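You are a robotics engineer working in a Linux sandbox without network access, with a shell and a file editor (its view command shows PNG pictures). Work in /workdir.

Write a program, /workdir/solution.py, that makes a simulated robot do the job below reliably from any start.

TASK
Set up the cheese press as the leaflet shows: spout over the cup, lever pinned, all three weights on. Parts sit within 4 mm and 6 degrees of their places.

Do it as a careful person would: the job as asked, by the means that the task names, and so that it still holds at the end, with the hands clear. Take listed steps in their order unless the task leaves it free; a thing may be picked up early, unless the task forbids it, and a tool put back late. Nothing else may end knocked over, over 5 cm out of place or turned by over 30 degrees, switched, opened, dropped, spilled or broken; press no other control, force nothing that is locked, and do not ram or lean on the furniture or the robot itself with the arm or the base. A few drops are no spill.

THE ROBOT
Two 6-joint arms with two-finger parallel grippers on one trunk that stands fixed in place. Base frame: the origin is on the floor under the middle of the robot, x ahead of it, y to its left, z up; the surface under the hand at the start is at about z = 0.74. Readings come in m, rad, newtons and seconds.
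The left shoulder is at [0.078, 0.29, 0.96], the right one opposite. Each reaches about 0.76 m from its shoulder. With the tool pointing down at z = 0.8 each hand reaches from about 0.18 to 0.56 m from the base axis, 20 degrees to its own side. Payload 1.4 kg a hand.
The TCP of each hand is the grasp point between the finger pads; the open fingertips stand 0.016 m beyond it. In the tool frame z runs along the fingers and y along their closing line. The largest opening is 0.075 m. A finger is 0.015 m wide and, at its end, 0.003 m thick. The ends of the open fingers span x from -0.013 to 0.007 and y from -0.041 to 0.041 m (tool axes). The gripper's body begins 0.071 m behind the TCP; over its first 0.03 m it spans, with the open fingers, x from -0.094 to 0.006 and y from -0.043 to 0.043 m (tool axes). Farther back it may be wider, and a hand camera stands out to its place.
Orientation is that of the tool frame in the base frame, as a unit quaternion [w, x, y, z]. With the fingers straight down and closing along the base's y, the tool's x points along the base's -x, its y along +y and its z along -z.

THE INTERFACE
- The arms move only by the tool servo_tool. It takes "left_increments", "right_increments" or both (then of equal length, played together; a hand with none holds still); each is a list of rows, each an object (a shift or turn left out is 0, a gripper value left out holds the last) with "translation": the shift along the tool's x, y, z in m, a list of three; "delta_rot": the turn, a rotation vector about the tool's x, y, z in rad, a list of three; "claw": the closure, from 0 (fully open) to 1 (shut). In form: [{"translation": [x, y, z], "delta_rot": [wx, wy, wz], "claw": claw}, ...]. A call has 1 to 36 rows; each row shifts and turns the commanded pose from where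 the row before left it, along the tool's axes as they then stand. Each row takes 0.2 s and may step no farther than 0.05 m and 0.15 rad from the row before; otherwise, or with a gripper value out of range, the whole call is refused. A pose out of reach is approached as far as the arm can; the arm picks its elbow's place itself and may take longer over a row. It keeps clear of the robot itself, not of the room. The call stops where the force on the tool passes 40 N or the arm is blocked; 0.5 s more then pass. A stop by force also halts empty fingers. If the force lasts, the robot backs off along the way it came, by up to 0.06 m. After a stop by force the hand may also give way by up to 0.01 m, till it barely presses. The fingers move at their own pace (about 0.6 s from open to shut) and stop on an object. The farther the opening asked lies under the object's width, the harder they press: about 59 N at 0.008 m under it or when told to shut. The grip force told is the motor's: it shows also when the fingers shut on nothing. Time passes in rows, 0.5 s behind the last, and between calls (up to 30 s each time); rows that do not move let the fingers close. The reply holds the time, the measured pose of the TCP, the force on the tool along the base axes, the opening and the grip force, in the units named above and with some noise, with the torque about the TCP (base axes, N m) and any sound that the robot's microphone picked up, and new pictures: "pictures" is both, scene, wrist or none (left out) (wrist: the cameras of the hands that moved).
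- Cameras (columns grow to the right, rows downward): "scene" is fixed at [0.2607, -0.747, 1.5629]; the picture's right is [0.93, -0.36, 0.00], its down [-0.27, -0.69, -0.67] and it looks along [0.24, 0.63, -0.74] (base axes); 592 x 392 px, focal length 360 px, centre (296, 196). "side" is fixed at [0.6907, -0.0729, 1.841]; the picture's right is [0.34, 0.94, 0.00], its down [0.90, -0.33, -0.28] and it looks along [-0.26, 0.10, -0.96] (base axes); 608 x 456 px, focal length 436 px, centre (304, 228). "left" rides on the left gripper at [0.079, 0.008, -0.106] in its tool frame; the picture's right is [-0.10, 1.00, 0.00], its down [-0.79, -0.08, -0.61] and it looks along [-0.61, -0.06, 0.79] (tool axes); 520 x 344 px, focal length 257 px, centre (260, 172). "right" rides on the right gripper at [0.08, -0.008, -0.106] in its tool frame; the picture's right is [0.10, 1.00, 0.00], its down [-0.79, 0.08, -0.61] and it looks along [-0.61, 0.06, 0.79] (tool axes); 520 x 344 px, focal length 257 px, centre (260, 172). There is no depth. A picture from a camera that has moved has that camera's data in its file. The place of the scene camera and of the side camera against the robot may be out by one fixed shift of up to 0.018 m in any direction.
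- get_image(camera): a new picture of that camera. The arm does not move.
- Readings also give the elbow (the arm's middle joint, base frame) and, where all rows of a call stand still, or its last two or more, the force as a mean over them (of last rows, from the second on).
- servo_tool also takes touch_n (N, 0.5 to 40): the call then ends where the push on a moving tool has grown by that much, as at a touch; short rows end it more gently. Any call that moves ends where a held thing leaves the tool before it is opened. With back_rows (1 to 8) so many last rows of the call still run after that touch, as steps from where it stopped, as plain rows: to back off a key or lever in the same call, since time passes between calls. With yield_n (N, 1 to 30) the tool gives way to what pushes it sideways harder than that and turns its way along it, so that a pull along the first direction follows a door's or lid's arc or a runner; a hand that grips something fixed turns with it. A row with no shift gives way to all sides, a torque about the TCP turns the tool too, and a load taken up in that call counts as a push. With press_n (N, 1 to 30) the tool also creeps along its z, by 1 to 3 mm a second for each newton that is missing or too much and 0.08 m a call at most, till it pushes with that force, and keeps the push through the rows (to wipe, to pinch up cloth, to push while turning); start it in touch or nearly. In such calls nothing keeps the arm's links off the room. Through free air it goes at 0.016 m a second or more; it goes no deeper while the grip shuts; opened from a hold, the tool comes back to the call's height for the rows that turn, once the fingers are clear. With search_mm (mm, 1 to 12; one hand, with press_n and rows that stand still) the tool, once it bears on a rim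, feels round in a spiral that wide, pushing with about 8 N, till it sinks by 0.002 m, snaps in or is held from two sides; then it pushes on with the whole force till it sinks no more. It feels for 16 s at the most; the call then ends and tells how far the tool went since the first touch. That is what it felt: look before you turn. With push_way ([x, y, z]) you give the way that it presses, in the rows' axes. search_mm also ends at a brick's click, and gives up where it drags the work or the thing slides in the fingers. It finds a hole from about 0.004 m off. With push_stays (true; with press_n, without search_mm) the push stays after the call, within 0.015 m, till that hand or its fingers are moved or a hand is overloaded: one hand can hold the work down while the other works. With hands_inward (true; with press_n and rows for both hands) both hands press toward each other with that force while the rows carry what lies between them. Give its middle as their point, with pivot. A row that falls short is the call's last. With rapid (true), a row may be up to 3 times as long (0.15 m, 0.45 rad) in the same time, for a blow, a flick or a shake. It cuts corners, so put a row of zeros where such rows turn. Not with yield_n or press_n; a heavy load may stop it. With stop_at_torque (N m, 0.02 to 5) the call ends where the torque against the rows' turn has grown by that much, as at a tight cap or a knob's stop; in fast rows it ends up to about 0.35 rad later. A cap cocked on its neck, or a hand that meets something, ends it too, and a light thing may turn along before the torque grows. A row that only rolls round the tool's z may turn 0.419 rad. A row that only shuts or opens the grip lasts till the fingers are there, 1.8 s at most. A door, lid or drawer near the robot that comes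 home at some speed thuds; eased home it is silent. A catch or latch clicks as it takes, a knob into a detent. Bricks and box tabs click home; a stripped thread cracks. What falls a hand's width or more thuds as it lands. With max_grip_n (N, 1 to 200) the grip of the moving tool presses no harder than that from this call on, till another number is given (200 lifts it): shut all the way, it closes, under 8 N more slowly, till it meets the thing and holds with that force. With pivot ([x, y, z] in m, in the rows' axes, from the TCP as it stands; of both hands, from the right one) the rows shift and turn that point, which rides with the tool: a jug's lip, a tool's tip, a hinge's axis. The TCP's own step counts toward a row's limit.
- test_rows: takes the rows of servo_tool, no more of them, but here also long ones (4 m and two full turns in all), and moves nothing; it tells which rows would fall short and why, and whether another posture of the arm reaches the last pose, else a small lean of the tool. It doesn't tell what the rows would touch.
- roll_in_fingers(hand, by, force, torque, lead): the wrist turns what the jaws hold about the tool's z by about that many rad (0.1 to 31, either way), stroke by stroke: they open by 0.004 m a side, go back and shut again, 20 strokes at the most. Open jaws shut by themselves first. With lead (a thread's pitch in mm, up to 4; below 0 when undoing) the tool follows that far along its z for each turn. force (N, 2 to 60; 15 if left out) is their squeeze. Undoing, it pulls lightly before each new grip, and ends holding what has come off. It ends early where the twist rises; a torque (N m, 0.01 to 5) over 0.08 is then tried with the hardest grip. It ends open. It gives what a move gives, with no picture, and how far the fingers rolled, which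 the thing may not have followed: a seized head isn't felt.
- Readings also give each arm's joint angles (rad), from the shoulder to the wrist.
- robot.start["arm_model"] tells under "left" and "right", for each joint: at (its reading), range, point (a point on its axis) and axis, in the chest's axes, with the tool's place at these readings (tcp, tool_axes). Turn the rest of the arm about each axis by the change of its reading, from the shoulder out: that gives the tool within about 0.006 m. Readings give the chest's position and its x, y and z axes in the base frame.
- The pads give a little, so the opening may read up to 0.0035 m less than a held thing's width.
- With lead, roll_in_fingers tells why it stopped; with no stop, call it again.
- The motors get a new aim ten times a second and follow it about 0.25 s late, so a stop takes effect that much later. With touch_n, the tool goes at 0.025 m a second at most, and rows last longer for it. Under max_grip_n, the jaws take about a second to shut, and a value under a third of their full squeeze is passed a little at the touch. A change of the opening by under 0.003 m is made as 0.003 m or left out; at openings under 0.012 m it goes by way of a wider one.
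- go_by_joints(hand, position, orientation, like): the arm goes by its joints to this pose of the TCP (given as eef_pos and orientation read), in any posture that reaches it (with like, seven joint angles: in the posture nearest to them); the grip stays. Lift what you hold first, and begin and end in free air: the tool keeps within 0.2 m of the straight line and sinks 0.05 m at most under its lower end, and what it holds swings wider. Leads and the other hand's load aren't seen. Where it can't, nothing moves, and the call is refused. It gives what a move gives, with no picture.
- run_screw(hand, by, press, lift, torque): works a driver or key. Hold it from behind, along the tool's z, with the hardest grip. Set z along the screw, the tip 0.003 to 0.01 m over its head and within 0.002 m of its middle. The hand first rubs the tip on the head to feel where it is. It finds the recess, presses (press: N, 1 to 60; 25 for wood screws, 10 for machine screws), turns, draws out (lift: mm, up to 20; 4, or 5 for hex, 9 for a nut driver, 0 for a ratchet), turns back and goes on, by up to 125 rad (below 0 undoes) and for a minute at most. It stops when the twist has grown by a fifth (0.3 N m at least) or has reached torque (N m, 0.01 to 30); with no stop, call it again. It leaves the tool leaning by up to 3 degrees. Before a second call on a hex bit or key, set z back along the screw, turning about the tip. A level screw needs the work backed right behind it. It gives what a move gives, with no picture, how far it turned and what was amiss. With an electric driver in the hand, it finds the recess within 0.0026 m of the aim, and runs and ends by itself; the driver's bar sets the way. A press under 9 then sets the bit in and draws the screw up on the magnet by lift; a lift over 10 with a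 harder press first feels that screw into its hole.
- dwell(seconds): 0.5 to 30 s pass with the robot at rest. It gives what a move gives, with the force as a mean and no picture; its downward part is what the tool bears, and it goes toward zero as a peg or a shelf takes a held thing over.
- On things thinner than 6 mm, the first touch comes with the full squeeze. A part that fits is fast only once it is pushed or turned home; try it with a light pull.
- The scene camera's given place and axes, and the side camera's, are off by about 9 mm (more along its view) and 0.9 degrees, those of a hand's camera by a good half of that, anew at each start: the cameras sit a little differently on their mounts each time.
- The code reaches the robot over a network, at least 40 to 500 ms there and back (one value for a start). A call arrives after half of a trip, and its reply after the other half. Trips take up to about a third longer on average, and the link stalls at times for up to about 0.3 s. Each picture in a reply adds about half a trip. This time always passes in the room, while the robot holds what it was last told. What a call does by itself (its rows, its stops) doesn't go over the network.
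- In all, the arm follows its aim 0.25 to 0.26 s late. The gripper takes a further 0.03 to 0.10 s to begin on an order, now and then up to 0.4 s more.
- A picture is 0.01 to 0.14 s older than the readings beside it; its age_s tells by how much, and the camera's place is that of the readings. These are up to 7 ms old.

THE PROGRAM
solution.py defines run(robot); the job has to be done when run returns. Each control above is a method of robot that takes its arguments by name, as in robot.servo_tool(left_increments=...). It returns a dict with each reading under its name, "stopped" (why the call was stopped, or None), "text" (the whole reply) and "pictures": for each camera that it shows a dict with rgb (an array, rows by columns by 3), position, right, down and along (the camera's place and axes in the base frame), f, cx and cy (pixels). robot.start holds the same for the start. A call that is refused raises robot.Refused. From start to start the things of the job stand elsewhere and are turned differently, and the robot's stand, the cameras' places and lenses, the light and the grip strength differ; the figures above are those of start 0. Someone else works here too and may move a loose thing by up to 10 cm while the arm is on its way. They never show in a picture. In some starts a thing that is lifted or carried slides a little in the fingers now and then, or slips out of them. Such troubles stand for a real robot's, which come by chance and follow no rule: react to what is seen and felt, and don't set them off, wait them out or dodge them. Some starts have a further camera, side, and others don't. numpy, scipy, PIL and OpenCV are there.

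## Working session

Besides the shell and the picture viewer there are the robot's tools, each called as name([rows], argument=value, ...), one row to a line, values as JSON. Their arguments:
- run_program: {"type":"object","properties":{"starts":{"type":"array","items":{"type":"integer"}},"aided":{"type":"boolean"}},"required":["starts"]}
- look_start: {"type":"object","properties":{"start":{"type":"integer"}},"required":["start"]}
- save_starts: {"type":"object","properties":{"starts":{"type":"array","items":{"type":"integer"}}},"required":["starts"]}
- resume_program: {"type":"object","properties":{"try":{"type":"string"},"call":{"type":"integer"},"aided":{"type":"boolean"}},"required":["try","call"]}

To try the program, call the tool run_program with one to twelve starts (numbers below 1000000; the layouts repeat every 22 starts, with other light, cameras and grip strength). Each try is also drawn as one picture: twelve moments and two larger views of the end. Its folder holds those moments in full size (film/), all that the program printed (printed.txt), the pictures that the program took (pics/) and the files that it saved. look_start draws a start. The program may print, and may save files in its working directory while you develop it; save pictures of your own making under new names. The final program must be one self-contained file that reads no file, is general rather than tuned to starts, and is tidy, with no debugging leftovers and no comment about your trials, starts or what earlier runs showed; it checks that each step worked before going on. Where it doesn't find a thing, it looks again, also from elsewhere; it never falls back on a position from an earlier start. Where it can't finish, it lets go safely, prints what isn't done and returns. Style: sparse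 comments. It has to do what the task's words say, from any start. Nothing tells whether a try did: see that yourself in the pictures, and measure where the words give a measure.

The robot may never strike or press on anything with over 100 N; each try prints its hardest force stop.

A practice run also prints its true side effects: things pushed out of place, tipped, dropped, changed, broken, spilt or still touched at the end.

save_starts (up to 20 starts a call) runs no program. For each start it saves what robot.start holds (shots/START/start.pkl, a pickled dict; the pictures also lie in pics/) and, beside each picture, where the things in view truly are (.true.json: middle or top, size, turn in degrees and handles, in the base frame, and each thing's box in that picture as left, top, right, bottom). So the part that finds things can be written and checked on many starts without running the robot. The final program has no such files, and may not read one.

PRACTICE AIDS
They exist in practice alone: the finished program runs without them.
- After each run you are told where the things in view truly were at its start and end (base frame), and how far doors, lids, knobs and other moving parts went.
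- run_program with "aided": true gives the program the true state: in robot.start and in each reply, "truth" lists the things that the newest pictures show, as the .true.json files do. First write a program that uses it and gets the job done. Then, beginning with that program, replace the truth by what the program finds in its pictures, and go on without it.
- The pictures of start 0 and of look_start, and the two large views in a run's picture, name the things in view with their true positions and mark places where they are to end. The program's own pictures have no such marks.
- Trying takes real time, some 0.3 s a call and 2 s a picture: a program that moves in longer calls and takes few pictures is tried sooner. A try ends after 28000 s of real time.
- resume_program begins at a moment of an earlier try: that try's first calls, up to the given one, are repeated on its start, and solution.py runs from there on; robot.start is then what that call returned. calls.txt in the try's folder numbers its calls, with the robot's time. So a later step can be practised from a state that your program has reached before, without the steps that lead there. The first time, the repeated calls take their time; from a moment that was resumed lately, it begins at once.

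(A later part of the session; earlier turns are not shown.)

View /workdir/v/m0.png

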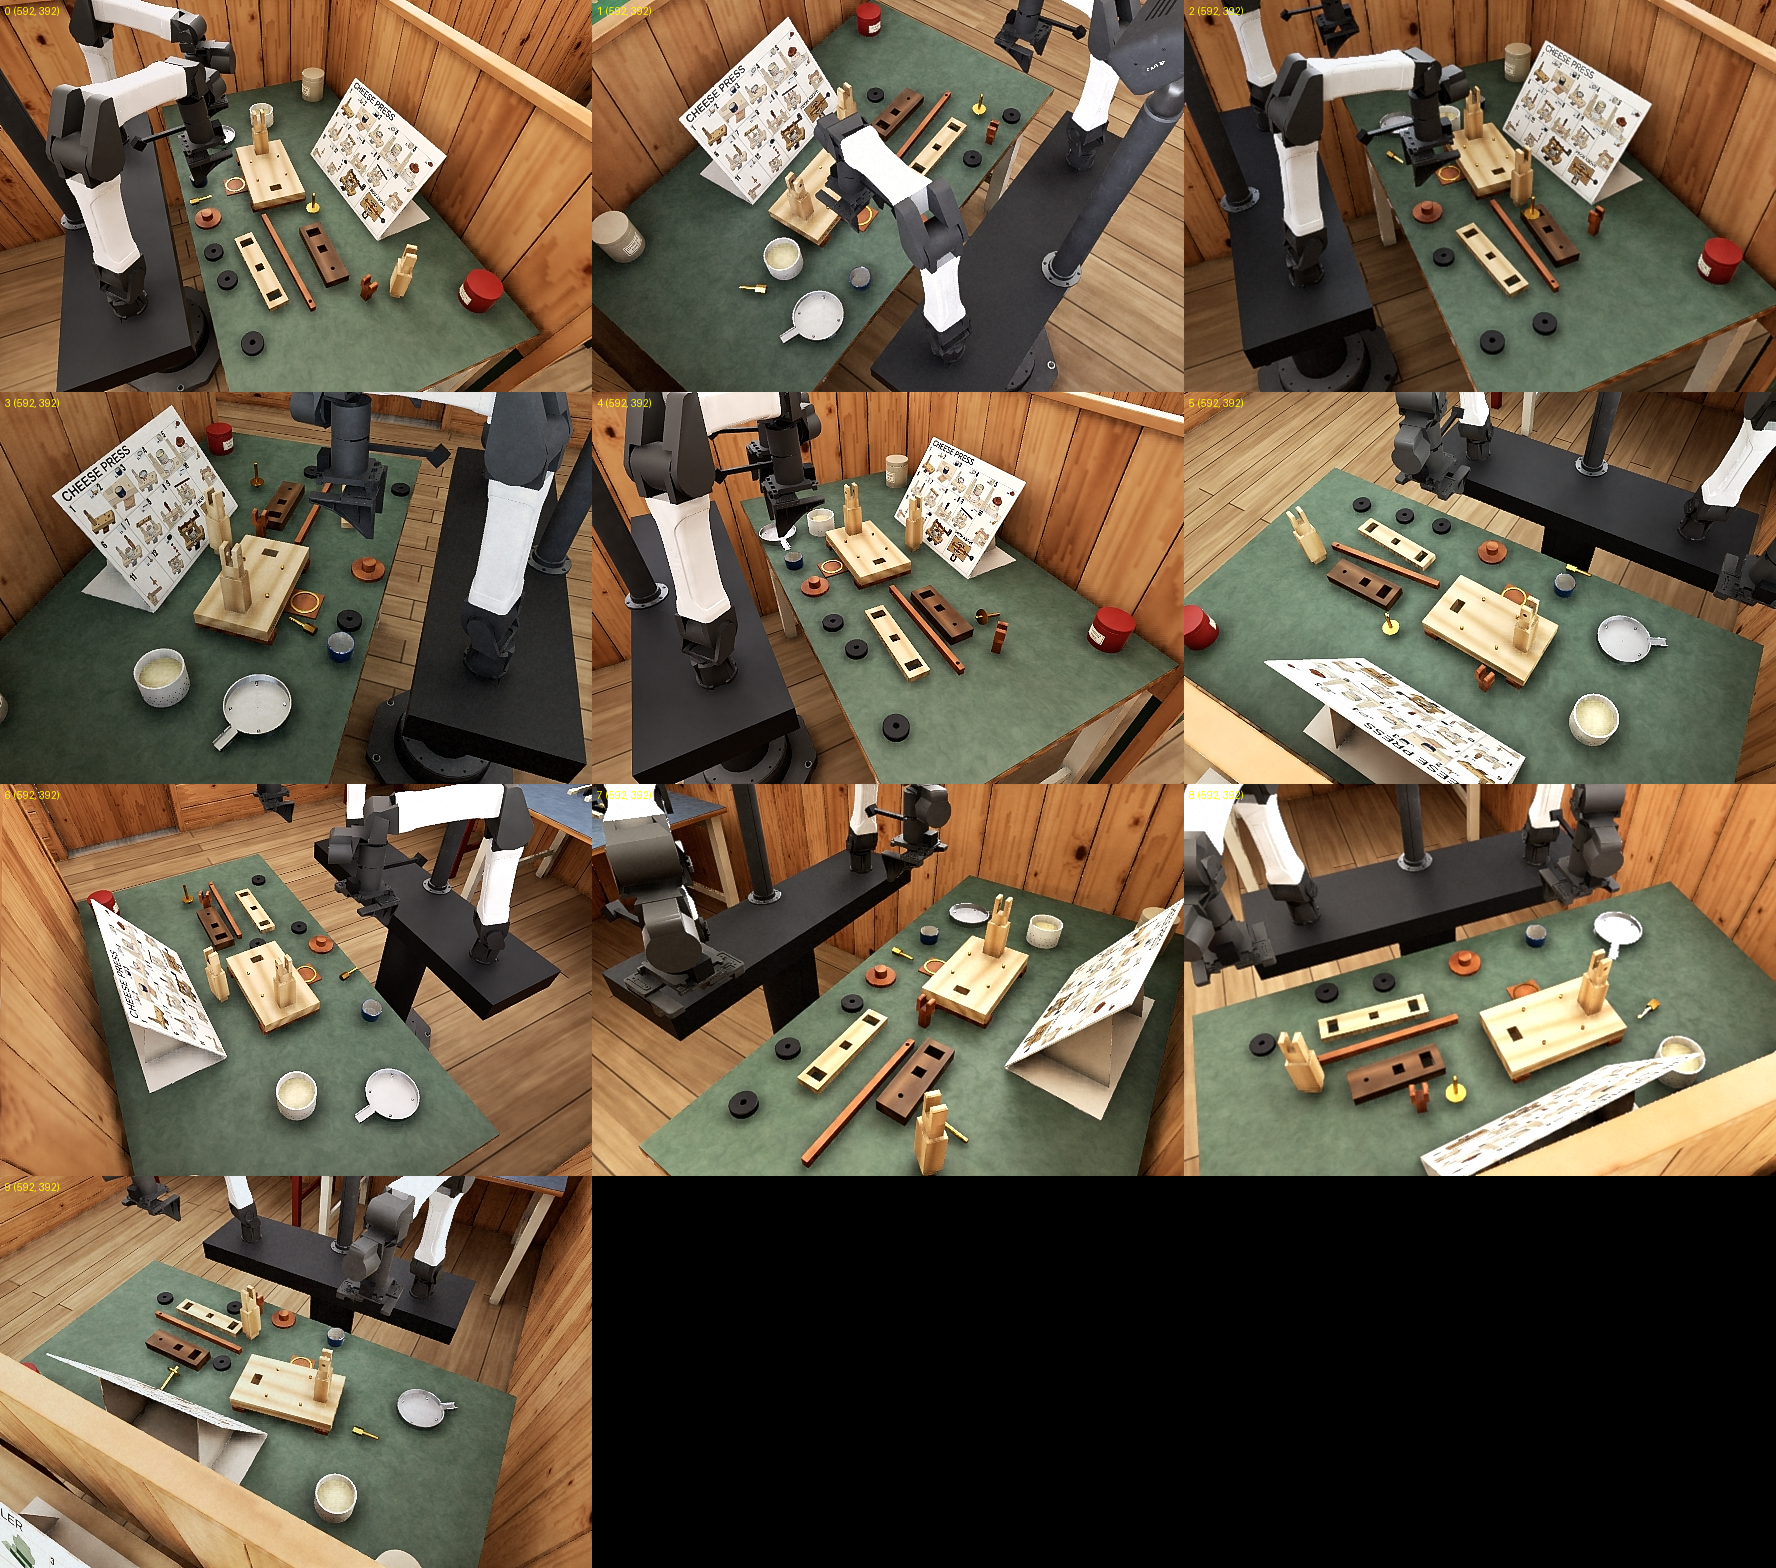

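View /workdir/v/m1.png

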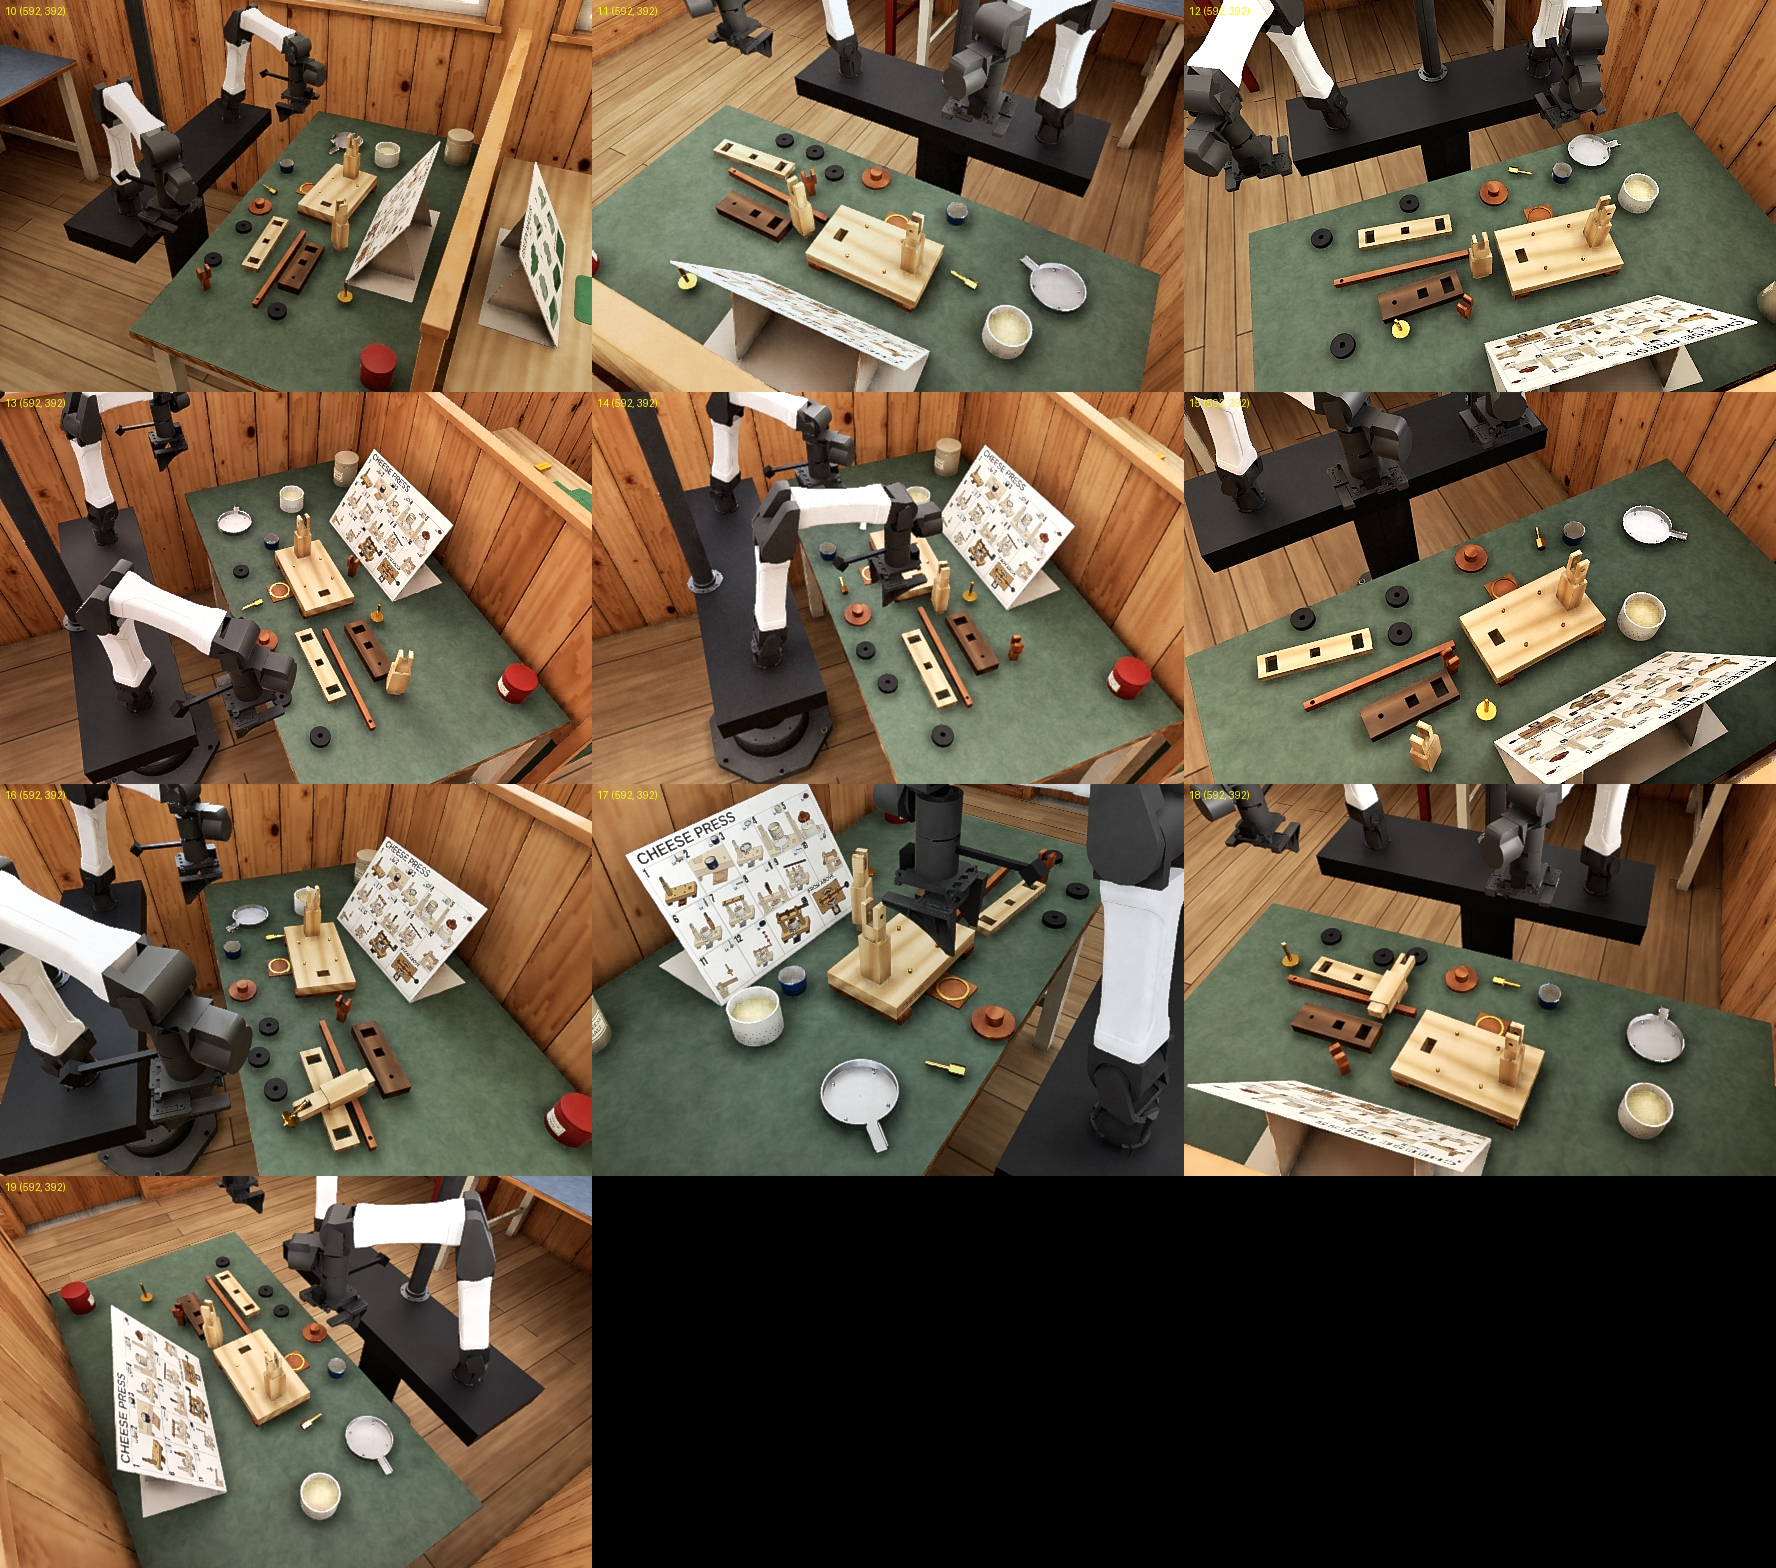

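save_starts(starts=[20,21,22,26,29,31,38,40,60,62,1000,1001,1002,1003])

```text
shots/20: start.pkl, pics/000_scene.true.json, pics/000_right.true.json, pics/000_left.true.json, pics/000_side.true.json
shots/21: start.pkl, pics/000_scene.true.json, pics/000_right.true.json, pics/000_left.true.json, pics/000_side.true.json
shots/22: start.pkl, pics/000_scene.true.json, pics/000_right.true.json, pics/000_left.true.json, pics/000_side.true.json
shots/26: start.pkl, pics/000_scene.true.json, pics/000_right.true.json, pics/000_left.true.json, pics/000_side.true.json
shots/29: start.pkl, pics/000_scene.true.json, pics/000_right.true.json, pics/000_left.true.json, pics/000_side.true.json
shots/31: start.pkl, pics/000_scene.true.json, pics/000_right.true.json, pics/000_left.true.json, pics/000_side.true.json
shots/38: start.pkl, pics/000_scene.true.json, pics/000_right.true.json, pics/000_left.true.json, pics/000_side.true.json
shots/40: start.pkl, pics/000_scene.true.json, pics/000_right.true.json, pics/000_left.true.json, pics/000_side.true.json
shots/60: start.pkl, pics/000_scene.true.json, pics/000_right.true.json, pics/000_left.true.json, pics/000_side.true.json
shots/62: start.pkl, pics/000_scene.true.json, pics/000_right.true.json, pics/000_left.true.json, pics/000_side.true.json
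shots/1000: start.pkl, pics/000_scene.true.json, pics/000_right.true.json, pics/000_left.true.json, pics/000_side.true.json
shots/1001: start.pkl, pics/000_scene.true.json, pics/000_right.true.json, pics/000_left.true.json, pics/000_side.true.json
shots/1002: start.pkl, pics/000_scene.true.json, pics/000_right.true.json, pics/000_left.true.json, pics/000_side.true.json
shots/1003: start.pkl, pics/000_scene.true.json, pics/000_right.true.json, pics/000_left.true.json, pics/000_side.true.json
```

```bash
cd /workdir; cat > tl.py <<'E'
import json,pickle,glob,numpy as np
def start(s): return pickle.load(open(f'/workdir/shots/{s}/start.pkl','rb'))
def truth(s):
    T={}
    for f in glob.glob(f'/workdir/shots/{s}/pics/*.true.json'):
        for t in json.load(open(f))['things']:
            T[(t['name'],tuple(t['centre']))]=t
    return [T[k] for k in sorted(T)]
def ray(p,uv):
    d=p['along']+p['right']*(uv[0]-p['cx'])/p['f']+p['down']*(uv[1]-p['cy'])/p['f']
    return np.array(p['position']),d/np.linalg.norm(d)
def tri(rs):
    A=sum(np.eye(3)-np.outer(d,d) for o,d in rs); b=sum((np.eye(3)-np.outer(d,d))@o for o,d in rs)
    return np.linalg.solve(A,b)
E
python3 - <<'E'
from tl import *
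for s in [20,21,22,26,29,31,38,40,60,62,1000,1001,1002,1003]:
    d=start(s); T=truth(s)
    print('==',s,s%22,list(d['pictures']),[round(p['f']) for p in d['pictures'].values()],np.round(d['pictures']['scene']['position'],2),d['left_eef_pos'])
    for t in T:
        if t['name'] in('cheese press base','guide post','weight spindle') or t['tilt'] or s in(20,21): print('   ',t['name'],t['centre'],t['yaw'],t['tilt'])
P=start(0)['pictures']
a=lambda u,v:(150+u/4,60+v/4); b=lambda u,v:(100+u/3.5,130+v/3.5)
for x,y in [((640,378),(1010,626)),((915,722),(466,878)),((822,70),(1230,843))]:
    print(tri([ray(P['scene'],a(*x)),ray(P['side'],b(*y))]))
E
```

```text
== 20 20 ['scene', 'right', 'left', 'side'] [419, 257, 257, 476] [ 0.7  -0.76  1.42] [0.2961, 0.1553, 0.9846]
    cheese press base [0.587, 0.154, 0.844] -98.0 0
    cross bar [0.467, -0.241, 0.749] -93.0 0
    curd mold [0.571, 0.476, 0.77] 110.0 0
    drip pan [0.399, 0.432, 0.75] 145.0 0
    follower [0.341, -0.029, 0.757] 60.0 0
    guide post [0.733, -0.233, 0.831] 46.0 0
    iron weight [0.371, -0.429, 0.748] -94.0 0
    iron weight [0.382, -0.219, 0.748] 53.0 0
    iron weight [0.466, -0.054, 0.748] 164.0 0
    pivot pin [0.37, 0.154, 0.749] -41.0 0
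    plunger [0.666, -0.086, 0.78] 74.0 0
    press lever [0.533, -0.244, 0.75] -89.0 0
    weight spindle [0.597, -0.408, 0.78] -152.0 0
    whey cup [0.373, 0.277, 0.757] -88.0 0
== 21 21 ['scene', 'right', 'left', 'side'] [349, 257, 257, 486] [ 0.18 -0.79  1.53] [0.2694, 0.0473, 1.0116]
    cheese press base [0.509, 0.016, 0.844] -92.0 0
    cross bar [0.357, -0.319, 0.749] -88.0 0
    curd mold [0.641, 0.301, 0.77] 155.0 0
    drip pan [0.335, 0.344, 0.75] 52.0 0
    follower [0.297, -0.06, 0.757] 4.0 0
    guide post [0.594, -0.196, 0.831] 111.0 0
    iron weight [0.243, -0.514, 0.748] -91.0 0
    iron weight [0.26, -0.367, 0.748] 173.0 0
    iron weight [0.277, -0.225, 0.748] -15.0 0
    pivot pin [0.377, -0.161, 0.749] -106.0 0
    plunger [0.574, -0.396, 0.78] -175.0 0
    press lever [0.437, -0.378, 0.75] -86.0 0
    weight spindle [0.358, -0.488, 0.78] 79.0 0
    whey cup [0.32, 0.136, 0.757] -129.0 0
== 22 0 ['scene', 'right', 'left', 'side'] [376, 257, 257, 460] [ 0.26 -0.81  1.47] [0.2921, 0.1635, 0.9848]
    cheese press base [0.456, 0.08, 0.844] -93.0 0
    guide post [0.659, -0.431, 0.831] -35.0 0
    weight spindle [0.568, -0.108, 0.78] 150.0 0
== 26 4 ['scene', 'right', 'left', 'side'] [497, 257, 257, 626] [ 1.15 -0.26  1.58] [0.3182, 0.1349, 1.0196]
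    cheese press base [0.494, 0.06, 0.844] -90.0 0
    guide post [0.682, 0.037, 0.831] -74.0 0
    weight spindle [0.681, -0.331, 0.754] -84.0 105
== 29 7 ['scene', 'right', 'left', 'side'] [465, 257, 257, 626] [ 1.12 -0.26  1.51] [0.3366, 0.2072, 0.9844]
    cheese press base [0.515, 0.125, 0.844] -90.0 0
    guide post [0.681, -0.35, 0.831] -131.0 0
    weight spindle [0.68, -0.275, 0.754] 72.0 105
== 31 9 ['scene', 'right', 'left', 'side'] [508, 257, 257, 552] [ 0.88 -0.49  1.65] [0.2968, 0.1487, 1.0288]
    cheese press base [0.483, 0.096, 0.844] -79.0 0
    guide post [0.362, -0.112, 0.831] 77.0 0
    weight spindle [0.625, -0.216, 0.754] -42.0 105
== 38 16 ['scene', 'right', 'left', 'side'] [373, 257, 257, 416] [ 0.47 -0.83  1.47] [0.3043, 0.1349, 0.9847]
    cheese press base [0.612, 0.001, 0.844] -97.0 0
    guide post [0.542, -0.434, 0.776] -180.0 92
    weight spindle [0.453, -0.449, 0.77] -54.0 46
== 40 18 ['scene', 'right', 'left', 'side'] [466, 257, 257, 626] [1.02 0.35 1.63] [0.281, 0.1819, 1.0166]
    cheese press base [0.554, 0.144, 0.844] -95.0 0
    guide post [0.445, -0.092, 0.776] 0.0 92
    weight spindle [0.443, -0.367, 0.78] -104.0 0
== 60 16 ['scene', 'right', 'left', 'side'] [484, 257, 257, 519] [ 0.3  -0.84  1.93] [0.3057, 0.1319, 0.9847]
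    cheese press base [0.612, 0.001, 0.844] -97.0 0
    guide post [0.542, -0.434, 0.776] -180.0 92
    weight spindle [0.453, -0.449, 0.77] -54.0 46
== 62 18 ['scene', 'right', 'left', 'side'] [425, 257, 257, 528] [ 0.75 -0.41  1.69] [0.3148, 0.235, 0.9837]
    cheese press base [0.554, 0.144, 0.844] -95.0 0
    guide post [0.445, -0.092, 0.776] 0.0 92
    weight spindle [0.443, -0.367, 0.78] -104.0 0
== 1000 10 ['scene', 'right', 'left', 'side'] [510, 257, 257, 473] [ 0.7  -0.83  1.85] [0.2878, 0.1712, 0.985]
    cheese press base [0.528, 0.14, 0.844] -96.0 0
    guide post [0.647, -0.087, 0.831] -134.0 0
    weight spindle [0.735, -0.277, 0.78] 153.0 0
== 1001 11 ['scene', 'right', 'left', 'side'] [475, 257, 257, 468] [ 1.07 -0.54  1.53] [0.2463, 0.1155, 1.031]
    cheese press base [0.51, 0.056, 0.844] -88.0 0
    guide post [0.553, -0.134, 0.831] 159.0 0
    weight spindle [0.799, -0.27, 0.78] 72.0 0
== 1002 12 ['scene', 'right', 'left', 'side'] [397, 257, 257, 626] [ 0.86 -0.67  1.41] [0.3386, 0.2038, 0.9846]
    cheese press base [0.553, 0.128, 0.844] -95.0 0
    guide post [0.568, -0.063, 0.831] -4.0 0
    weight spindle [0.642, -0.277, 0.78] -55.0 0
== 1003 13 ['scene', 'right', 'left', 'side'] [340, 257, 257, 626] [ 0.25 -0.6   1.7 ] [0.3134, 0.1129, 0.9847]
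    cheese press base [0.605, -0.01, 0.844] -90.0 0
    guide post [0.686, -0.452, 0.831] 61.0 0
    weight spindle [0.756, -0.223, 0.78] 85.0 0
[0.66212078 0.1711346  0.68670445]
[ 0.69543817 -0.26322536  0.70091294]
[0.81869868 0.1812998  0.95783205]
```

```bash
cd /workdir; mkdir -p ex; cat > ex/lib0.py <<'E'
import numpy as np, pickle, math
from scipy.spatial.transform import Rotation as Ro
def q2R(q): return Ro.from_quat([q[1],q[2],q[3],q[0]]).as_matrix()
def R2q(R):
    x,y,z,w=Ro.from_matrix(R).as_quat(); return [w,x,y,z]
def rv(v): return Ro.from_rotvec(v).as_matrix()
DOWN=np.diag([-1.,1,-1])
def ori(yaw=0,pitch=0,roll=0):
    return rv([0,0,math.radians(yaw)])@rv([0,-math.radians(pitch),0])@rv([math.radians(roll),0,0])@DOWN
class B:
    def __init__(s,robot):
        s.r=robot; s.last=robot.start; s.log=[]
        s.rec('start',robot.start)
    def rec(s,tag,r):
        s.last=r; s.log.append((tag,r))
    def pose(s,h): return np.array(s.last[h+'_eef_pos']),q2R(s.last[h+'_orientation'])
    def rows(s,p0,R0,p,R,step=0.03,ang=0.12):
        w=Ro.from_matrix(R0.T@R).as_rotvec(); d=p-p0
        n=max(1,int(math.ceil(max(np.linalg.norm(d)/step,np.linalg.norm(w)/ang))))
        out=[];Rc=R0
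        for i in range(n):
            out.append({'translation':(Rc.T@d/n).tolist(),'delta_rot':(w/n).tolist()}); Rc=Rc@rv(w/n)
        return out
    def go(s,h,p,R,tag='',**k):
        p=np.array(p,float); p0,R0=s.pose(h)
        rows=s.rows(p0,R0,p,R)
        r=s.r.servo_tool(**{h+'_increments':rows},**k); s.rec(tag,r)
        p1,R1=s.pose(h)
        print(tag,h,'err mm',np.round((p1-p)*1e3,1),'deg',np.round(np.degrees(Ro.from_matrix(R1@R.T).as_rotvec()),1),r['stopped'],'F',r[h+'_contact_force'],'t',r['clock'])
        return r
    def pic(s,c,tag=''):
        r=s.r.get_image(camera=c); s.log.append((tag,r)); return r
    def save(s): pickle.dump(s.log,open('log.pkl','wb'))
E
cat ex/lib0.py > solution.py; cat >> solution.py <<'E'
def run(robot):
    import os,sys
    print(os.getcwd(),sys.version,[m for m in dir(robot) if not m.startswith('_')])
    b=B(robot)
    r=b.go('left',[0.30,0.42,1.05],ori())
    print(r['text']); print(r.keys())
    r=b.go('right',[0.35,-0.1,1.08],ori())
    for i in range(3):
        r=robot.servo_tool(right_increments=[{}]); b.rec('still',r); print(r['right_eef_pos'],r['right_orientation'],r['clock'])
    for i in range(6):
        r=robot.servo_tool(right_increments=[{'translation':[0,0.001,0]}]); b.rec('small',r); print(r['right_eef_pos'],r['right_orientation'],r['clock'])
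    print(robot.test_rows(right_increments=[{'translation':[-0.5,0,0]}]))
    r=b.pic('right'); print(r.keys(), r['text'])
    for z,x in ((1.05,0.64),(0.97,0.61)):
        for y in (0.12,0.02,-0.08,-0.18)[::1 if z>1 else -1]:
            b.go('right',[x,y,z],ori(0,35),'leaf',pictures='wrist')
    b.go('right',[0.45,-0.1,1.08],ori(0,20),'leaf',pictures='both')
    b.save()
E
```

```text
(no output)
```

run_program(starts=[0], aided=true)

```text
start 0: the program ran to its end; ended at 21 s after 22 calls; force stops 0; side effects: none; picture: runs/003_start0/film.png
truly, at the start (base frame, m): cheese press base middle [0.456, 0.08, 0.844], turned -93.0 degrees; whey cup middle [0.269, 0.141, 0.757], turned 34.0 degrees; drip pan middle [0.362, 0.351, 0.75], turned -96.0 degrees; curd mold middle [0.565, 0.394, 0.77], turned -19.0 degrees; follower middle [0.263, -0.025, 0.757], turned -35.0 degrees; guide post middle [0.659, -0.431, 0.831], turned -35.0 degrees; cross bar middle [0.355, -0.249, 0.749], turned -84.0 degrees; plunger middle [0.581, -0.417, 0.78], turned 13.0 degrees; press lever middle [0.431, -0.242, 0.75], turned -86.0 degrees; pivot pin middle [0.259, 0.057, 0.749], turned -86.0 degrees; weight spindle middle [0.568, -0.108, 0.78], turned 150.0 degrees; iron weight middle [0.252, -0.152, 0.748], turned -16.0 degrees; iron weight middle [0.267, -0.25, 0.748], turned -92.0 degrees; iron weight middle [0.281, -0.43, 0.748], turned -65.0 degrees
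truly, at the end (base frame, m): cheese press base middle [0.456, 0.08, 0.844], turned -93.0 degrees; whey cup middle [0.269, 0.141, 0.757], turned 34.0 degrees; drip pan middle [0.362, 0.351, 0.75], turned -96.0 degrees; curd mold middle [0.565, 0.394, 0.77], turned -19.0 degrees; follower middle [0.263, -0.025, 0.757], turned -35.0 degrees; guide post middle [0.659, -0.431, 0.831], turned -35.0 degrees; cross bar middle [0.355, -0.249, 0.749], turned -84.0 degrees; plunger middle [0.581, -0.417, 0.78], turned 13.0 degrees; press lever middle [0.431, -0.242, 0.75], turned -86.0 degrees; pivot pin middle [0.259, 0.057, 0.749], turned -86.0 degrees; weight spindle middle [0.568, -0.108, 0.78], turned 150.0 degrees; iron weight middle [0.252, -0.152, 0.748], turned -16.0 degrees; iron weight middle [0.267, -0.25, 0.748], turned -92.0 degrees; iron weight middle [0.281, -0.43, 0.748], turned -65.0 degrees; leaflet middle [0.776, -0.06, 0.873], turned -86.0 degrees
'foot_top_z': [0.74, 0.76]}, {'name': 'curd mold', 'centre': [0.565, 0.394, 0.77], 'size': [0.088, 0.088, 0.06], 'yaw': -19.0, 'tilt': 0, 'foot_top_z': [0.74, 0.8]}, {'name': 'follower', 'centre': [0.263, -0.025, 0.757], 'size': [0.078, 0.076, 0.034], 'yaw': -35.0, 'tilt': 0, 'foot_top_z': [0.74, 0.774]}, {'name': 'guide post', 'centre': [0.659, -0.431, 0.831], 'size': [0.034, 0.046, 0.182], 'yaw': -35.0, 'tilt': 0, 'foot_top_z': [0.74, 0.922]}, {'name': 'cross bar', 'centre': [0.355, -0.249, 0.749], 'size': [0.236, 0.052, 0.018], 'yaw': -84.0, 'tilt': 0, 'foot_top_z': [0.74, 0.758]}, {'name': 'plunger', 'centre': [0.581, -0.417, 0.78], 'size': [0.022, 0.034, 0.08], 'yaw': 13.0, 'tilt': 0, 'foot_top_z': [0.74, 0.82]}, {'name': 'press lever', 'centre': [0.431, -0.242, 0.75], 'size': [0.326, 0.014, 0.02], 'yaw': -86.0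, 'tilt': 0, 'foot_top_z': [0.74, 0.76]}, {'name': 'pivot pin', 'centre': [0.259, 0.057, 0.749], 'size': [0.021, 0.066, 0.018], 'yaw': -86.0, 'tilt': 0, 'foot_top_z': [0.74, 0.758]}, {'name': 'weight spindle', 'centre': [0.568, -0.108, 0.78], 'size': [0.04, 0.039, 0.08], 'yaw': 150.0, 'tilt': 0, 'foot_top_z': [0.74, 0.82]}, {'name': 'iron weight', 'centre': [0.252, -0.152, 0.748], 'size': [0.052, 0.052, 0.016], 'yaw': -16.0, 'tilt': 0, 'foot_top_z': [0.74, 0.755]}, {'name': 'iron weight', 'centre': [0.267, -0.25, 0.748], 'size': [0.052, 0.052, 0.016], 'yaw': -92.0, 'tilt': 0, 'foot_top_z': [0.74, 0.755]}, {'name': 'iron weight', 'centre': [0.281, -0.43, 0.748], 'size': [0.052, 0.052, 0.016], 'yaw': -65.0, 'tilt': 0, 'foot_top_z': [0.74, 0.755]}], 'pictures': {}}
dict_keys(['stopped', 'text', 'taken', 'truth', 'pictures']) taken
leaf right err mm [-332.5 -193.5  -31.6] deg [ 0.  33.6 -0.1] None F [-3.6, -2.8, -3.0] t 11.0
leaf right err mm [-297.7  -81.2  -30.3] deg [ 0.2 29.6  0.1] None F [-2.1, -1.4, -1.5] t 12.0
leaf right err mm [-250.1   13.1  -26.1] deg [ 0.4 24.4  0.1] None F [-1.5, -1.2, -0.9] t 13.0
leaf right err mm [-165.    77.4  -11.6] deg [ 1.2 14.7  0.1] None F [0.1, 1.4, 2.1] t 14.4
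leaf right err mm [-2.5 -1.7 -6.4] deg [-0.8  0.8 -0. ] None F [6.6, 0.9, 2.8] t 16.3
leaf right err mm [ -3.8 -45.5 -10.3] deg [-0.9  1.8 -0.1] None F [1.0, 0.8, -0.8] t 17.5
leaf right err mm [   1.  -133.6    7.6] deg [ 0.5 -1.8  0. ] None F [-2.9, -1.1, 1.3] t 18.5
leaf right err mm [  -3.1 -232.5   -2.9] deg [-0.1 -0.2  0.3] None F [-2.1, -1.2, -1.2] t 19.3
leaf right err mm [ 51.9  -6.1 -38.5] deg [ 0.  -5.7  0. ] None F [-0.2, 0.5, -0.4] t 20.9
```

```bash
cd /workdir; ls -R runs/003_start0 | head -70; cut -c1-400 runs/003_start0/printed.txt; cat runs/003_start0/calls.txt | cut -c1-200
```

```text
runs/003_start0:
calls.txt
film
film.png
log.pkl
pics
printed.txt
solution.py

runs/003_start0/film:
00_0s.png
01_0s.png
02_5s.png
03_5s.png
04_11s.png
05_11s.png
06_16s.png
07_16s.png
08_21s.png
09_21s.png
10_21s.png
11_21s.png

runs/003_start0/pics:
000_left.json
000_left.png
000_right.json
000_right.png
000_scene.json
000_scene.png
000_side.json
000_side.png
014_right.json
014_right.png
015_right.json
015_right.png
017_right.json
017_right.png
018_right.json
018_right.png
019_right.json
019_right.png
020_right.json
020_right.png
022_right.json
022_right.png
023_right.json
023_right.png
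024_right.json
024_right.png
025_right.json
025_right.png
025_scene.json
025_scene.png
/workdir/runs/003_start0 3.13.15 (main, Aug  5 2026, 12:25:43) [GCC 15.3.0] ['Refused', 'start']
 left err mm [ -0.4 -66.4 -16.7] deg [ 0.5 -0.2  0.2] None F [-0.6, -1.4, -1.0] t 2.2
clock: 2.2
left_eef_pos: [0.2996, 0.3536, 1.0333]
left_orientation: [0.002, -0.002, 1.0, 0.004]
left_contact_force: [-0.6, -1.4, -1.0]
left_ft_torque: [0.01, -0.02, 0.01]
left_width: 0.0749
left_finger_force: 0.0
left_joint angles: [-0.183, 0.077, 0.0, 1.532, 1.527, 1.578, -0.18]
left_elbow: [0.1, 0.3071, 1.2231]
left hand out of reach, approached as far as the arm can: row 8 (row 8: joint 4 at its end (1 is at the shoulder); short by 0.01 m and 0.0 rad)
right_eef_pos: [0.2597, -0.0798, 0.9842]
right_orientation: [-0.006, 0.0, 1.0, -0.009]
right_contact_force: [0.1, 0.5, -0.2]
right_ft_torque: [0.01, 0.0, -0.01]
right_width: 0.0749
right_finger_force: 0.0
right_joint angles: [0.737, 0.234, 0.0, 1.548, 1.381, 1.576, 0.737]
right_elbow: [0.12, -0.245, 1.2172]
left joints allow a turn about the tool's z of: [1.92, -2.269]
chest position: [-0.0, -0.0003, 0.9599]
chest axes: [[1.0, 0.0, 0.0], [0.0, 1.0, 0.0], [0.0, 0.0, 1.0]]
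dict_keys(['stopped', 'text', 'clock', 'left_eef_pos', 'left_orientation', 'left_contact_force', 'left_ft_torque', 'left_width', 'left_finger_force', 'left_joint angles', 'left_elbow', 'left hand out of reach, approached as far as the arm can', 'right_eef_pos', 'right_orientation', 'right_contact_force', 'right_ft_torque', 'right_width', 'right_finger_force', 'right_joint angles', 'right_elbow', "
 right err mm [-57.9  12.4 -61.5] deg [-0.6  0.2  0. ] None F [-2.9, -1.6, -2.7] t 3.2
[0.2923, -0.0875, 1.0185] [-0.002, 0.0, 1.0, -0.004] 3.9
[0.2923, -0.0875, 1.0185] [-0.002, 0.0, 1.0, -0.004] 4.7
[0.2923, -0.0875, 1.0185] [-0.002, 0.0, 1.0, -0.004] 5.5
[0.2923, -0.0866, 1.0187] [-0.001, 0.0, 1.0, -0.004] 6.3
[0.2923, -0.0866, 1.0187] [-0.001, 0.0, 1.0, -0.004] 7.0
[0.2928, -0.0857, 1.0181] [-0.003, -0.001, 1.0, -0.005] 7.8
[0.2926, -0.0852, 1.018] [-0.003, -0.001, 1.0, -0.005] 8.6
[0.2926, -0.0844, 1.0183] [-0.002, -0.001, 1.0, -0.004] 9.3
[0.2927, -0.0835, 1.0183] [-0.002, 0.0, 1.0, -0.004] 10.1
{'stopped': None, 'text': 'right hand would fall short: row 1 (row 1: joint 4 at its end (1 is at the shoulder); short by 0.491 m and 0.0 rad; no clear posture reaches the last pose from here)', 'right hand would fall short': 'row 1 (row 1: joint 4 at its end (1 is at the shoulder); short by 0.491 m and 0.0 rad; no clear posture reaches the last pose from here)', 'truth': [{'name': 'cheese press b
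dict_keys(['stopped', 'text', 'taken', 'truth', 'pictures']) taken
leaf right err mm [-332.5 -193.5  -31.6] deg [ 0.  33.6 -0.1] None F [-3.6, -2.8, -3.0] t 11.0
leaf right err mm [-297.7  -81.2  -30.3] deg [ 0.2 29.6  0.1] None F [-2.1, -1.4, -1.5] t 12.0
leaf right err mm [-250.1   13.1  -26.1] deg [ 0.4 24.4  0.1] None F [-1.5, -1.2, -0.9] t 13.0
leaf right err mm [-165.    77.4  -11.6] deg [ 1.2 14.7  0.1] None F [0.1, 1.4, 2.1] t 14.4
leaf right err mm [-2.5 -1.7 -6.4] deg [-0.8  0.8 -0. ] None F [6.6, 0.9, 2.8] t 16.3
leaf right err mm [ -3.8 -45.5 -10.3] deg [-0.9  1.8 -0.1] None F [1.0, 0.8, -0.8] t 17.5
leaf right err mm [   1.  -133.6    7.6] deg [ 0.5 -1.8  0. ] None F [-2.9, -1.1, 1.3] t 18.5
leaf right err mm [  -3.1 -232.5   -2.9] deg [-0.1 -0.2  0.3] None F [-2.1, -1.2, -1.2] t 19.3
leaf right err mm [ 51.9  -6.1 -38.5] deg [ 0.  -5.7  0. ] None F [-0.2, 0.5, -0.4] t 20.9
1 2.2 s servo_tool
2 3.2 s servo_tool
3 3.9 s servo_tool
4 4.7 s servo_tool
5 5.5 s servo_tool
6 6.3 s servo_tool
7 7.0 s servo_tool
8 7.8 s servo_tool
9 8.6 s servo_tool
10 9.3 s servo_tool
11 10.1 s servo_tool
12 10.2 s test_rows
13 10.2 s get_image
14 11.0 s servo_tool
15 12.0 s servo_tool
16 13.0 s servo_tool
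17 14.4 s servo_tool
18 16.3 s servo_tool
19 17.5 s servo_tool
20 18.5 s servo_tool
21 19.3 s servo_tool
22 20.9 s servo_tool
```

```bash
cd /workdir; cat > mont.py <<'E'
import sys
from PIL import Image, ImageDraw
def mont(files,out,cols=2,scale=1,rot=False,crop=None,labels=None):
    ims=[]
    for i,f in enumerate(files):
        im=Image.open(f).convert('RGB') if isinstance(f,str) else Image.fromarray(f)
        if crop: im=im.crop(crop)
        if rot: im=im.transpose(Image.ROTATE_180)
        if scale!=1: im=im.resize((int(im.width*scale),int(im.height*scale)),Image.LANCZOS)
        lab=labels[i] if labels else (f.split('/')[-1] if isinstance(f,str) else str(i))
        ImageDraw.Draw(im).text((3,3),lab,fill=(255,0,255)); ims.append(im)
    w=max(i.width for i in ims);h=max(i.height for i in ims)
    M=Image.new('RGB',(w*cols,h*((len(ims)+cols-1)//cols)))
    for i,im in enumerate(ims): M.paste(im,((i%cols)*w,(i//cols)*h))
    M.save(out)
if __name__=='__main__':
    mont(sys.argv[4:],sys.argv[1],int(sys.argv[2]),float(sys.argv[3]))
E
python3 -c "
from mont import *
mont([f'runs/003_start0/pics/0{i}_right.png' for i in (19,20,22,23,24,25)],'v/a.png',2,1.5,True)"
```

```text
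(no output)
```

View /workdir/v/a.png

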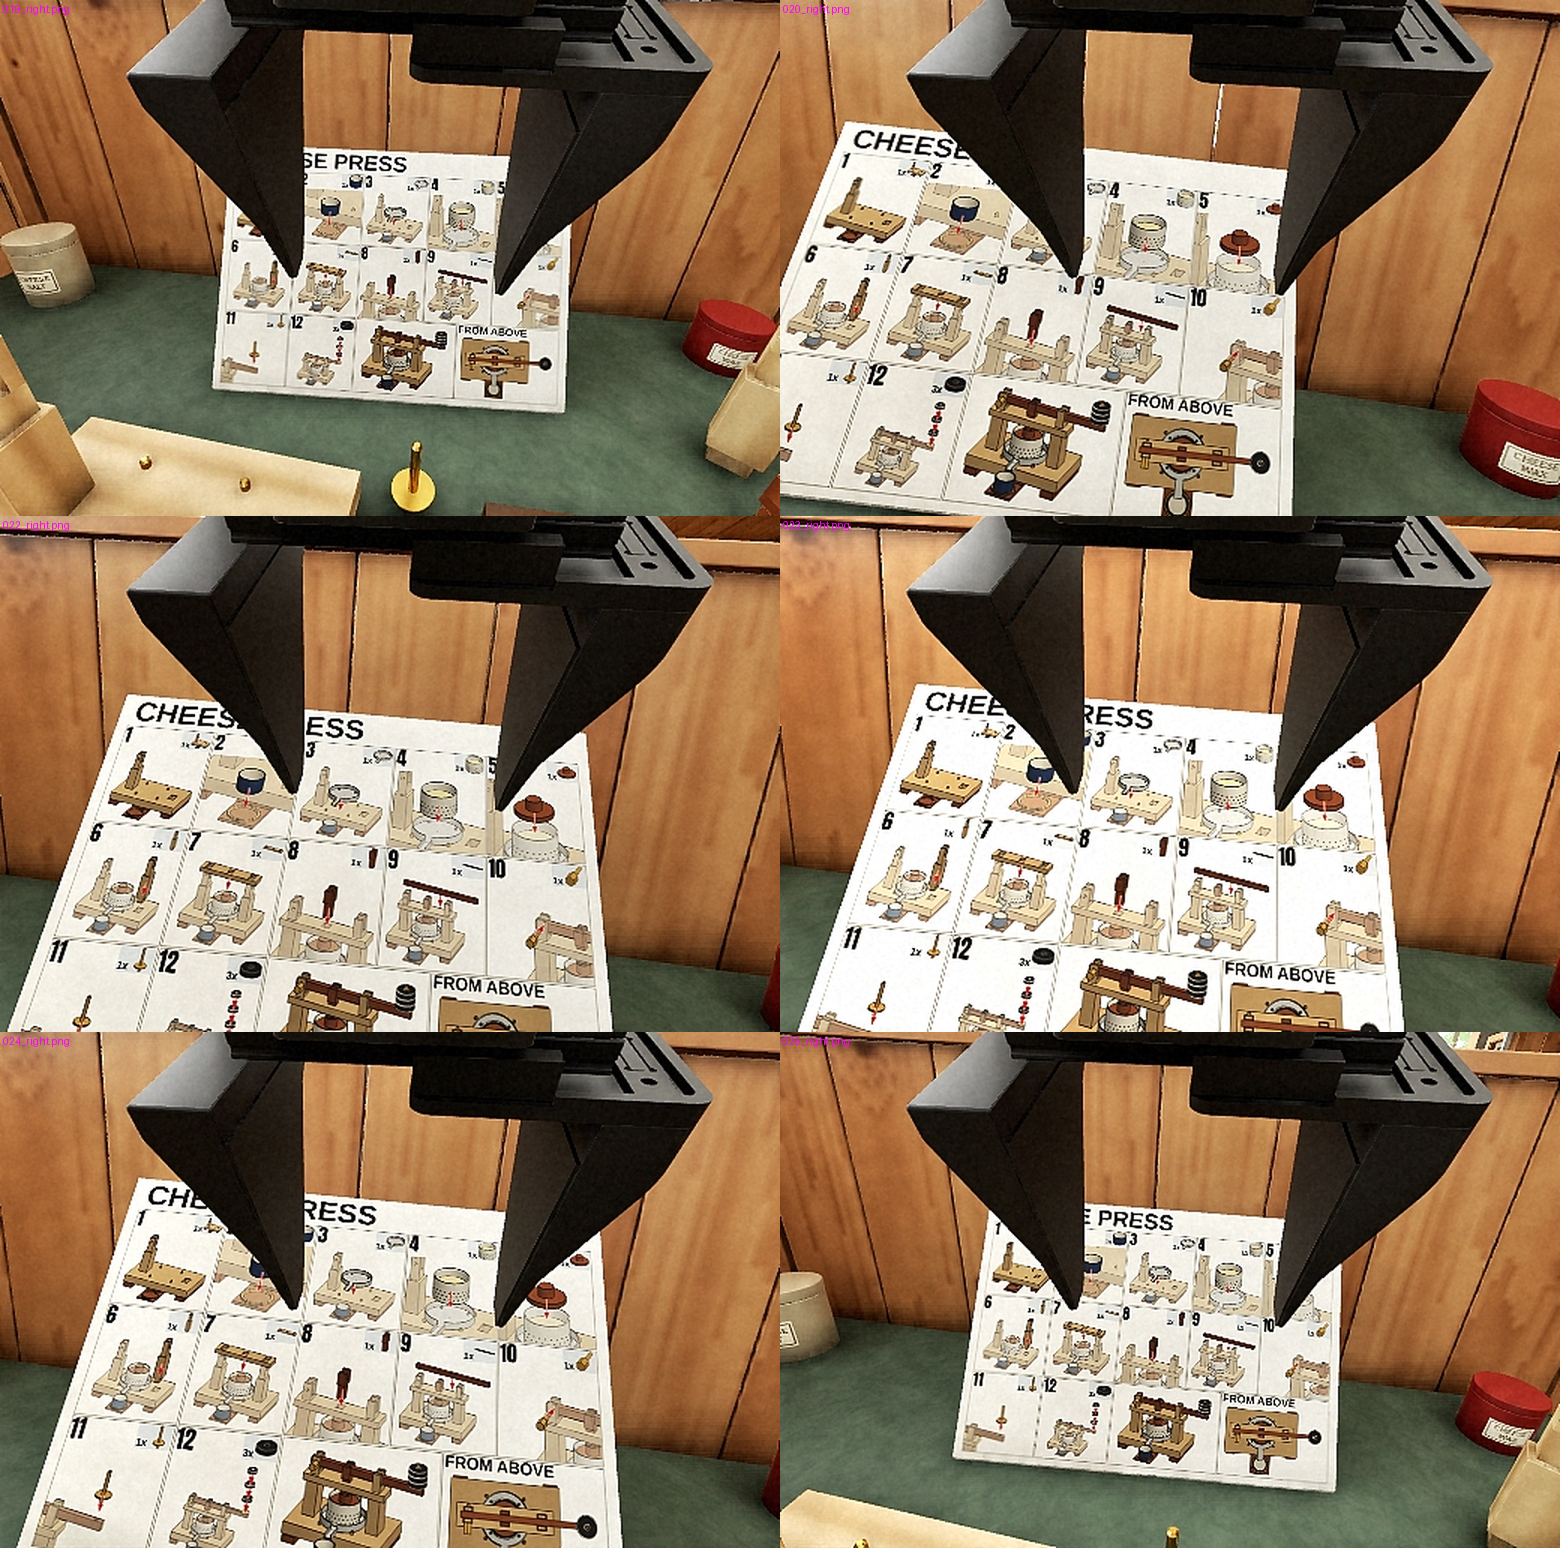

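```bash
cd /workdir; python3 -c "
from PIL import Image
im=Image.open('runs/003_start0/pics/020_right.png').transpose(Image.ROTATE_180).crop((0,160,350,344)).resize((1575,828),Image.BICUBIC).save('v/a.png')"
python3 - <<'E'
from tl import *
np.set_printoptions(precision=4,suppress=True,linewidth=150)
from scipy.spatial.transform import Rotation as Ro
for s in (0,5,13):
  for h in ('left','right'):
    m=start(s)['arm_model'][h]
    P=np.array(m['point']);A=np.array(m['axis']);q=np.array(m['at']);tcp=np.array(m['tcp']);Rt=np.array(m['tool_axes']).T
    # bring to the reference configuration
    ref=np.array([0,0,0,np.pi/2,np.pi/2,np.pi/2,0])
    for j in range(7):
        if j==2: continue
        R=Ro.from_rotvec(A[j]/np.linalg.norm(A[j])*(ref[j]-q[j])).as_matrix()
        P[j+1:]=(P[j+1:]-P[j])@R.T+P[j]; A[j+1:]=A[j+1:]@R.T; tcp=R@(tcp-P[j])+P[j]; Rt=R@Rt
    print(s,h);print(np.c_[P,A][[0,1,3,4,5,6]]);print(tcp,Rt.ravel())
E
```

```text
0 left
[[ 0.06    0.3    -0.0409  0.      0.     -1.    ]
 [ 0.08    0.2999  0.      0.0001  1.      0.    ]
 [ 0.08    0.3     0.264   0.0001  1.     -0.    ]
 [ 0.325   0.3     0.324   0.0001  1.     -0.    ]
 [ 0.3645  0.3     0.25    1.     -0.0001  0.0001]
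 [ 0.325   0.3     0.2147 -0.0001  0.      1.    ]]
[0.281  0.3    0.0837] [-1.      0.      0.0001  0.      1.     -0.     -0.0001 -0.     -1.    ]
0 right
[[ 0.06   -0.3    -0.0409  0.      0.      1.    ]
 [ 0.08   -0.3     0.     -0.      1.      0.    ]
 [ 0.0799 -0.3     0.264  -0.      1.     -0.    ]
 [ 0.325  -0.3     0.324  -0.      1.     -0.    ]
 [ 0.3645 -0.2999  0.2501 -1.     -0.0001 -0.0001]
 [ 0.325  -0.3     0.2147  0.0001  0.0001 -1.    ]]
[ 0.281  -0.3     0.0837] [-1.     -0.0001  0.0001 -0.0001  1.      0.0001 -0.0001  0.     -1.    ]
5 left
[[ 0.06    0.3    -0.0409  0.      0.     -1.    ]
 [ 0.08    0.3     0.      0.      1.      0.    ]
 [ 0.08    0.2999  0.264   0.      1.      0.    ]
 [ 0.325   0.2999  0.324   0.      1.      0.    ]
 [ 0.3645  0.3     0.25    1.     -0.      0.    ]
 [ 0.325   0.3     0.2147 -0.     -0.0001  1.    ]]
[0.281  0.3    0.0837] [-1.     -0.      0.     -0.      1.      0.0001 -0.      0.0001 -1.    ]
5 right
[[ 0.06   -0.3    -0.0409  0.      0.      1.    ]
 [ 0.08   -0.3     0.      0.      1.      0.    ]
 [ 0.08   -0.2999  0.2639  0.      1.      0.    ]
 [ 0.325  -0.3     0.324   0.      1.      0.    ]
 [ 0.3645 -0.3     0.25   -1.      0.      0.0001]
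 [ 0.325  -0.3     0.2147 -0.      0.     -1.    ]]
[ 0.281  -0.3001  0.0837] [-1.      0.0001 -0.      0.0001  1.      0.      0.      0.     -1.    ]
13 left
[[ 0.06    0.3    -0.0409  0.      0.     -1.    ]
 [ 0.08    0.3     0.     -0.0001  1.      0.    ]
 [ 0.08    0.3     0.264  -0.0001  1.      0.    ]
 [ 0.325   0.3     0.324  -0.0001  1.      0.    ]
 [ 0.3645  0.3     0.25    1.      0.0001 -0.    ]
 [ 0.325   0.3     0.2147  0.     -0.      1.    ]]
[0.281  0.3    0.0837] [-1.     -0.0001 -0.     -0.      1.      0.      0.0001  0.     -1.    ]
13 right
[[ 0.06   -0.3    -0.0409  0.      0.      1.    ]
 [ 0.08   -0.2999 -0.      0.0001  1.      0.    ]
 [ 0.08   -0.3     0.264   0.0001  1.     -0.    ]
 [ 0.325  -0.3     0.324   0.0001  1.     -0.    ]
 [ 0.3646 -0.3     0.25   -1.      0.0001  0.    ]
 [ 0.325  -0.3     0.2147  0.0001  0.     -1.    ]]
[ 0.2811 -0.3     0.0837] [-1.      0.      0.0001  0.0001  1.      0.     -0.      0.     -1.    ]
```

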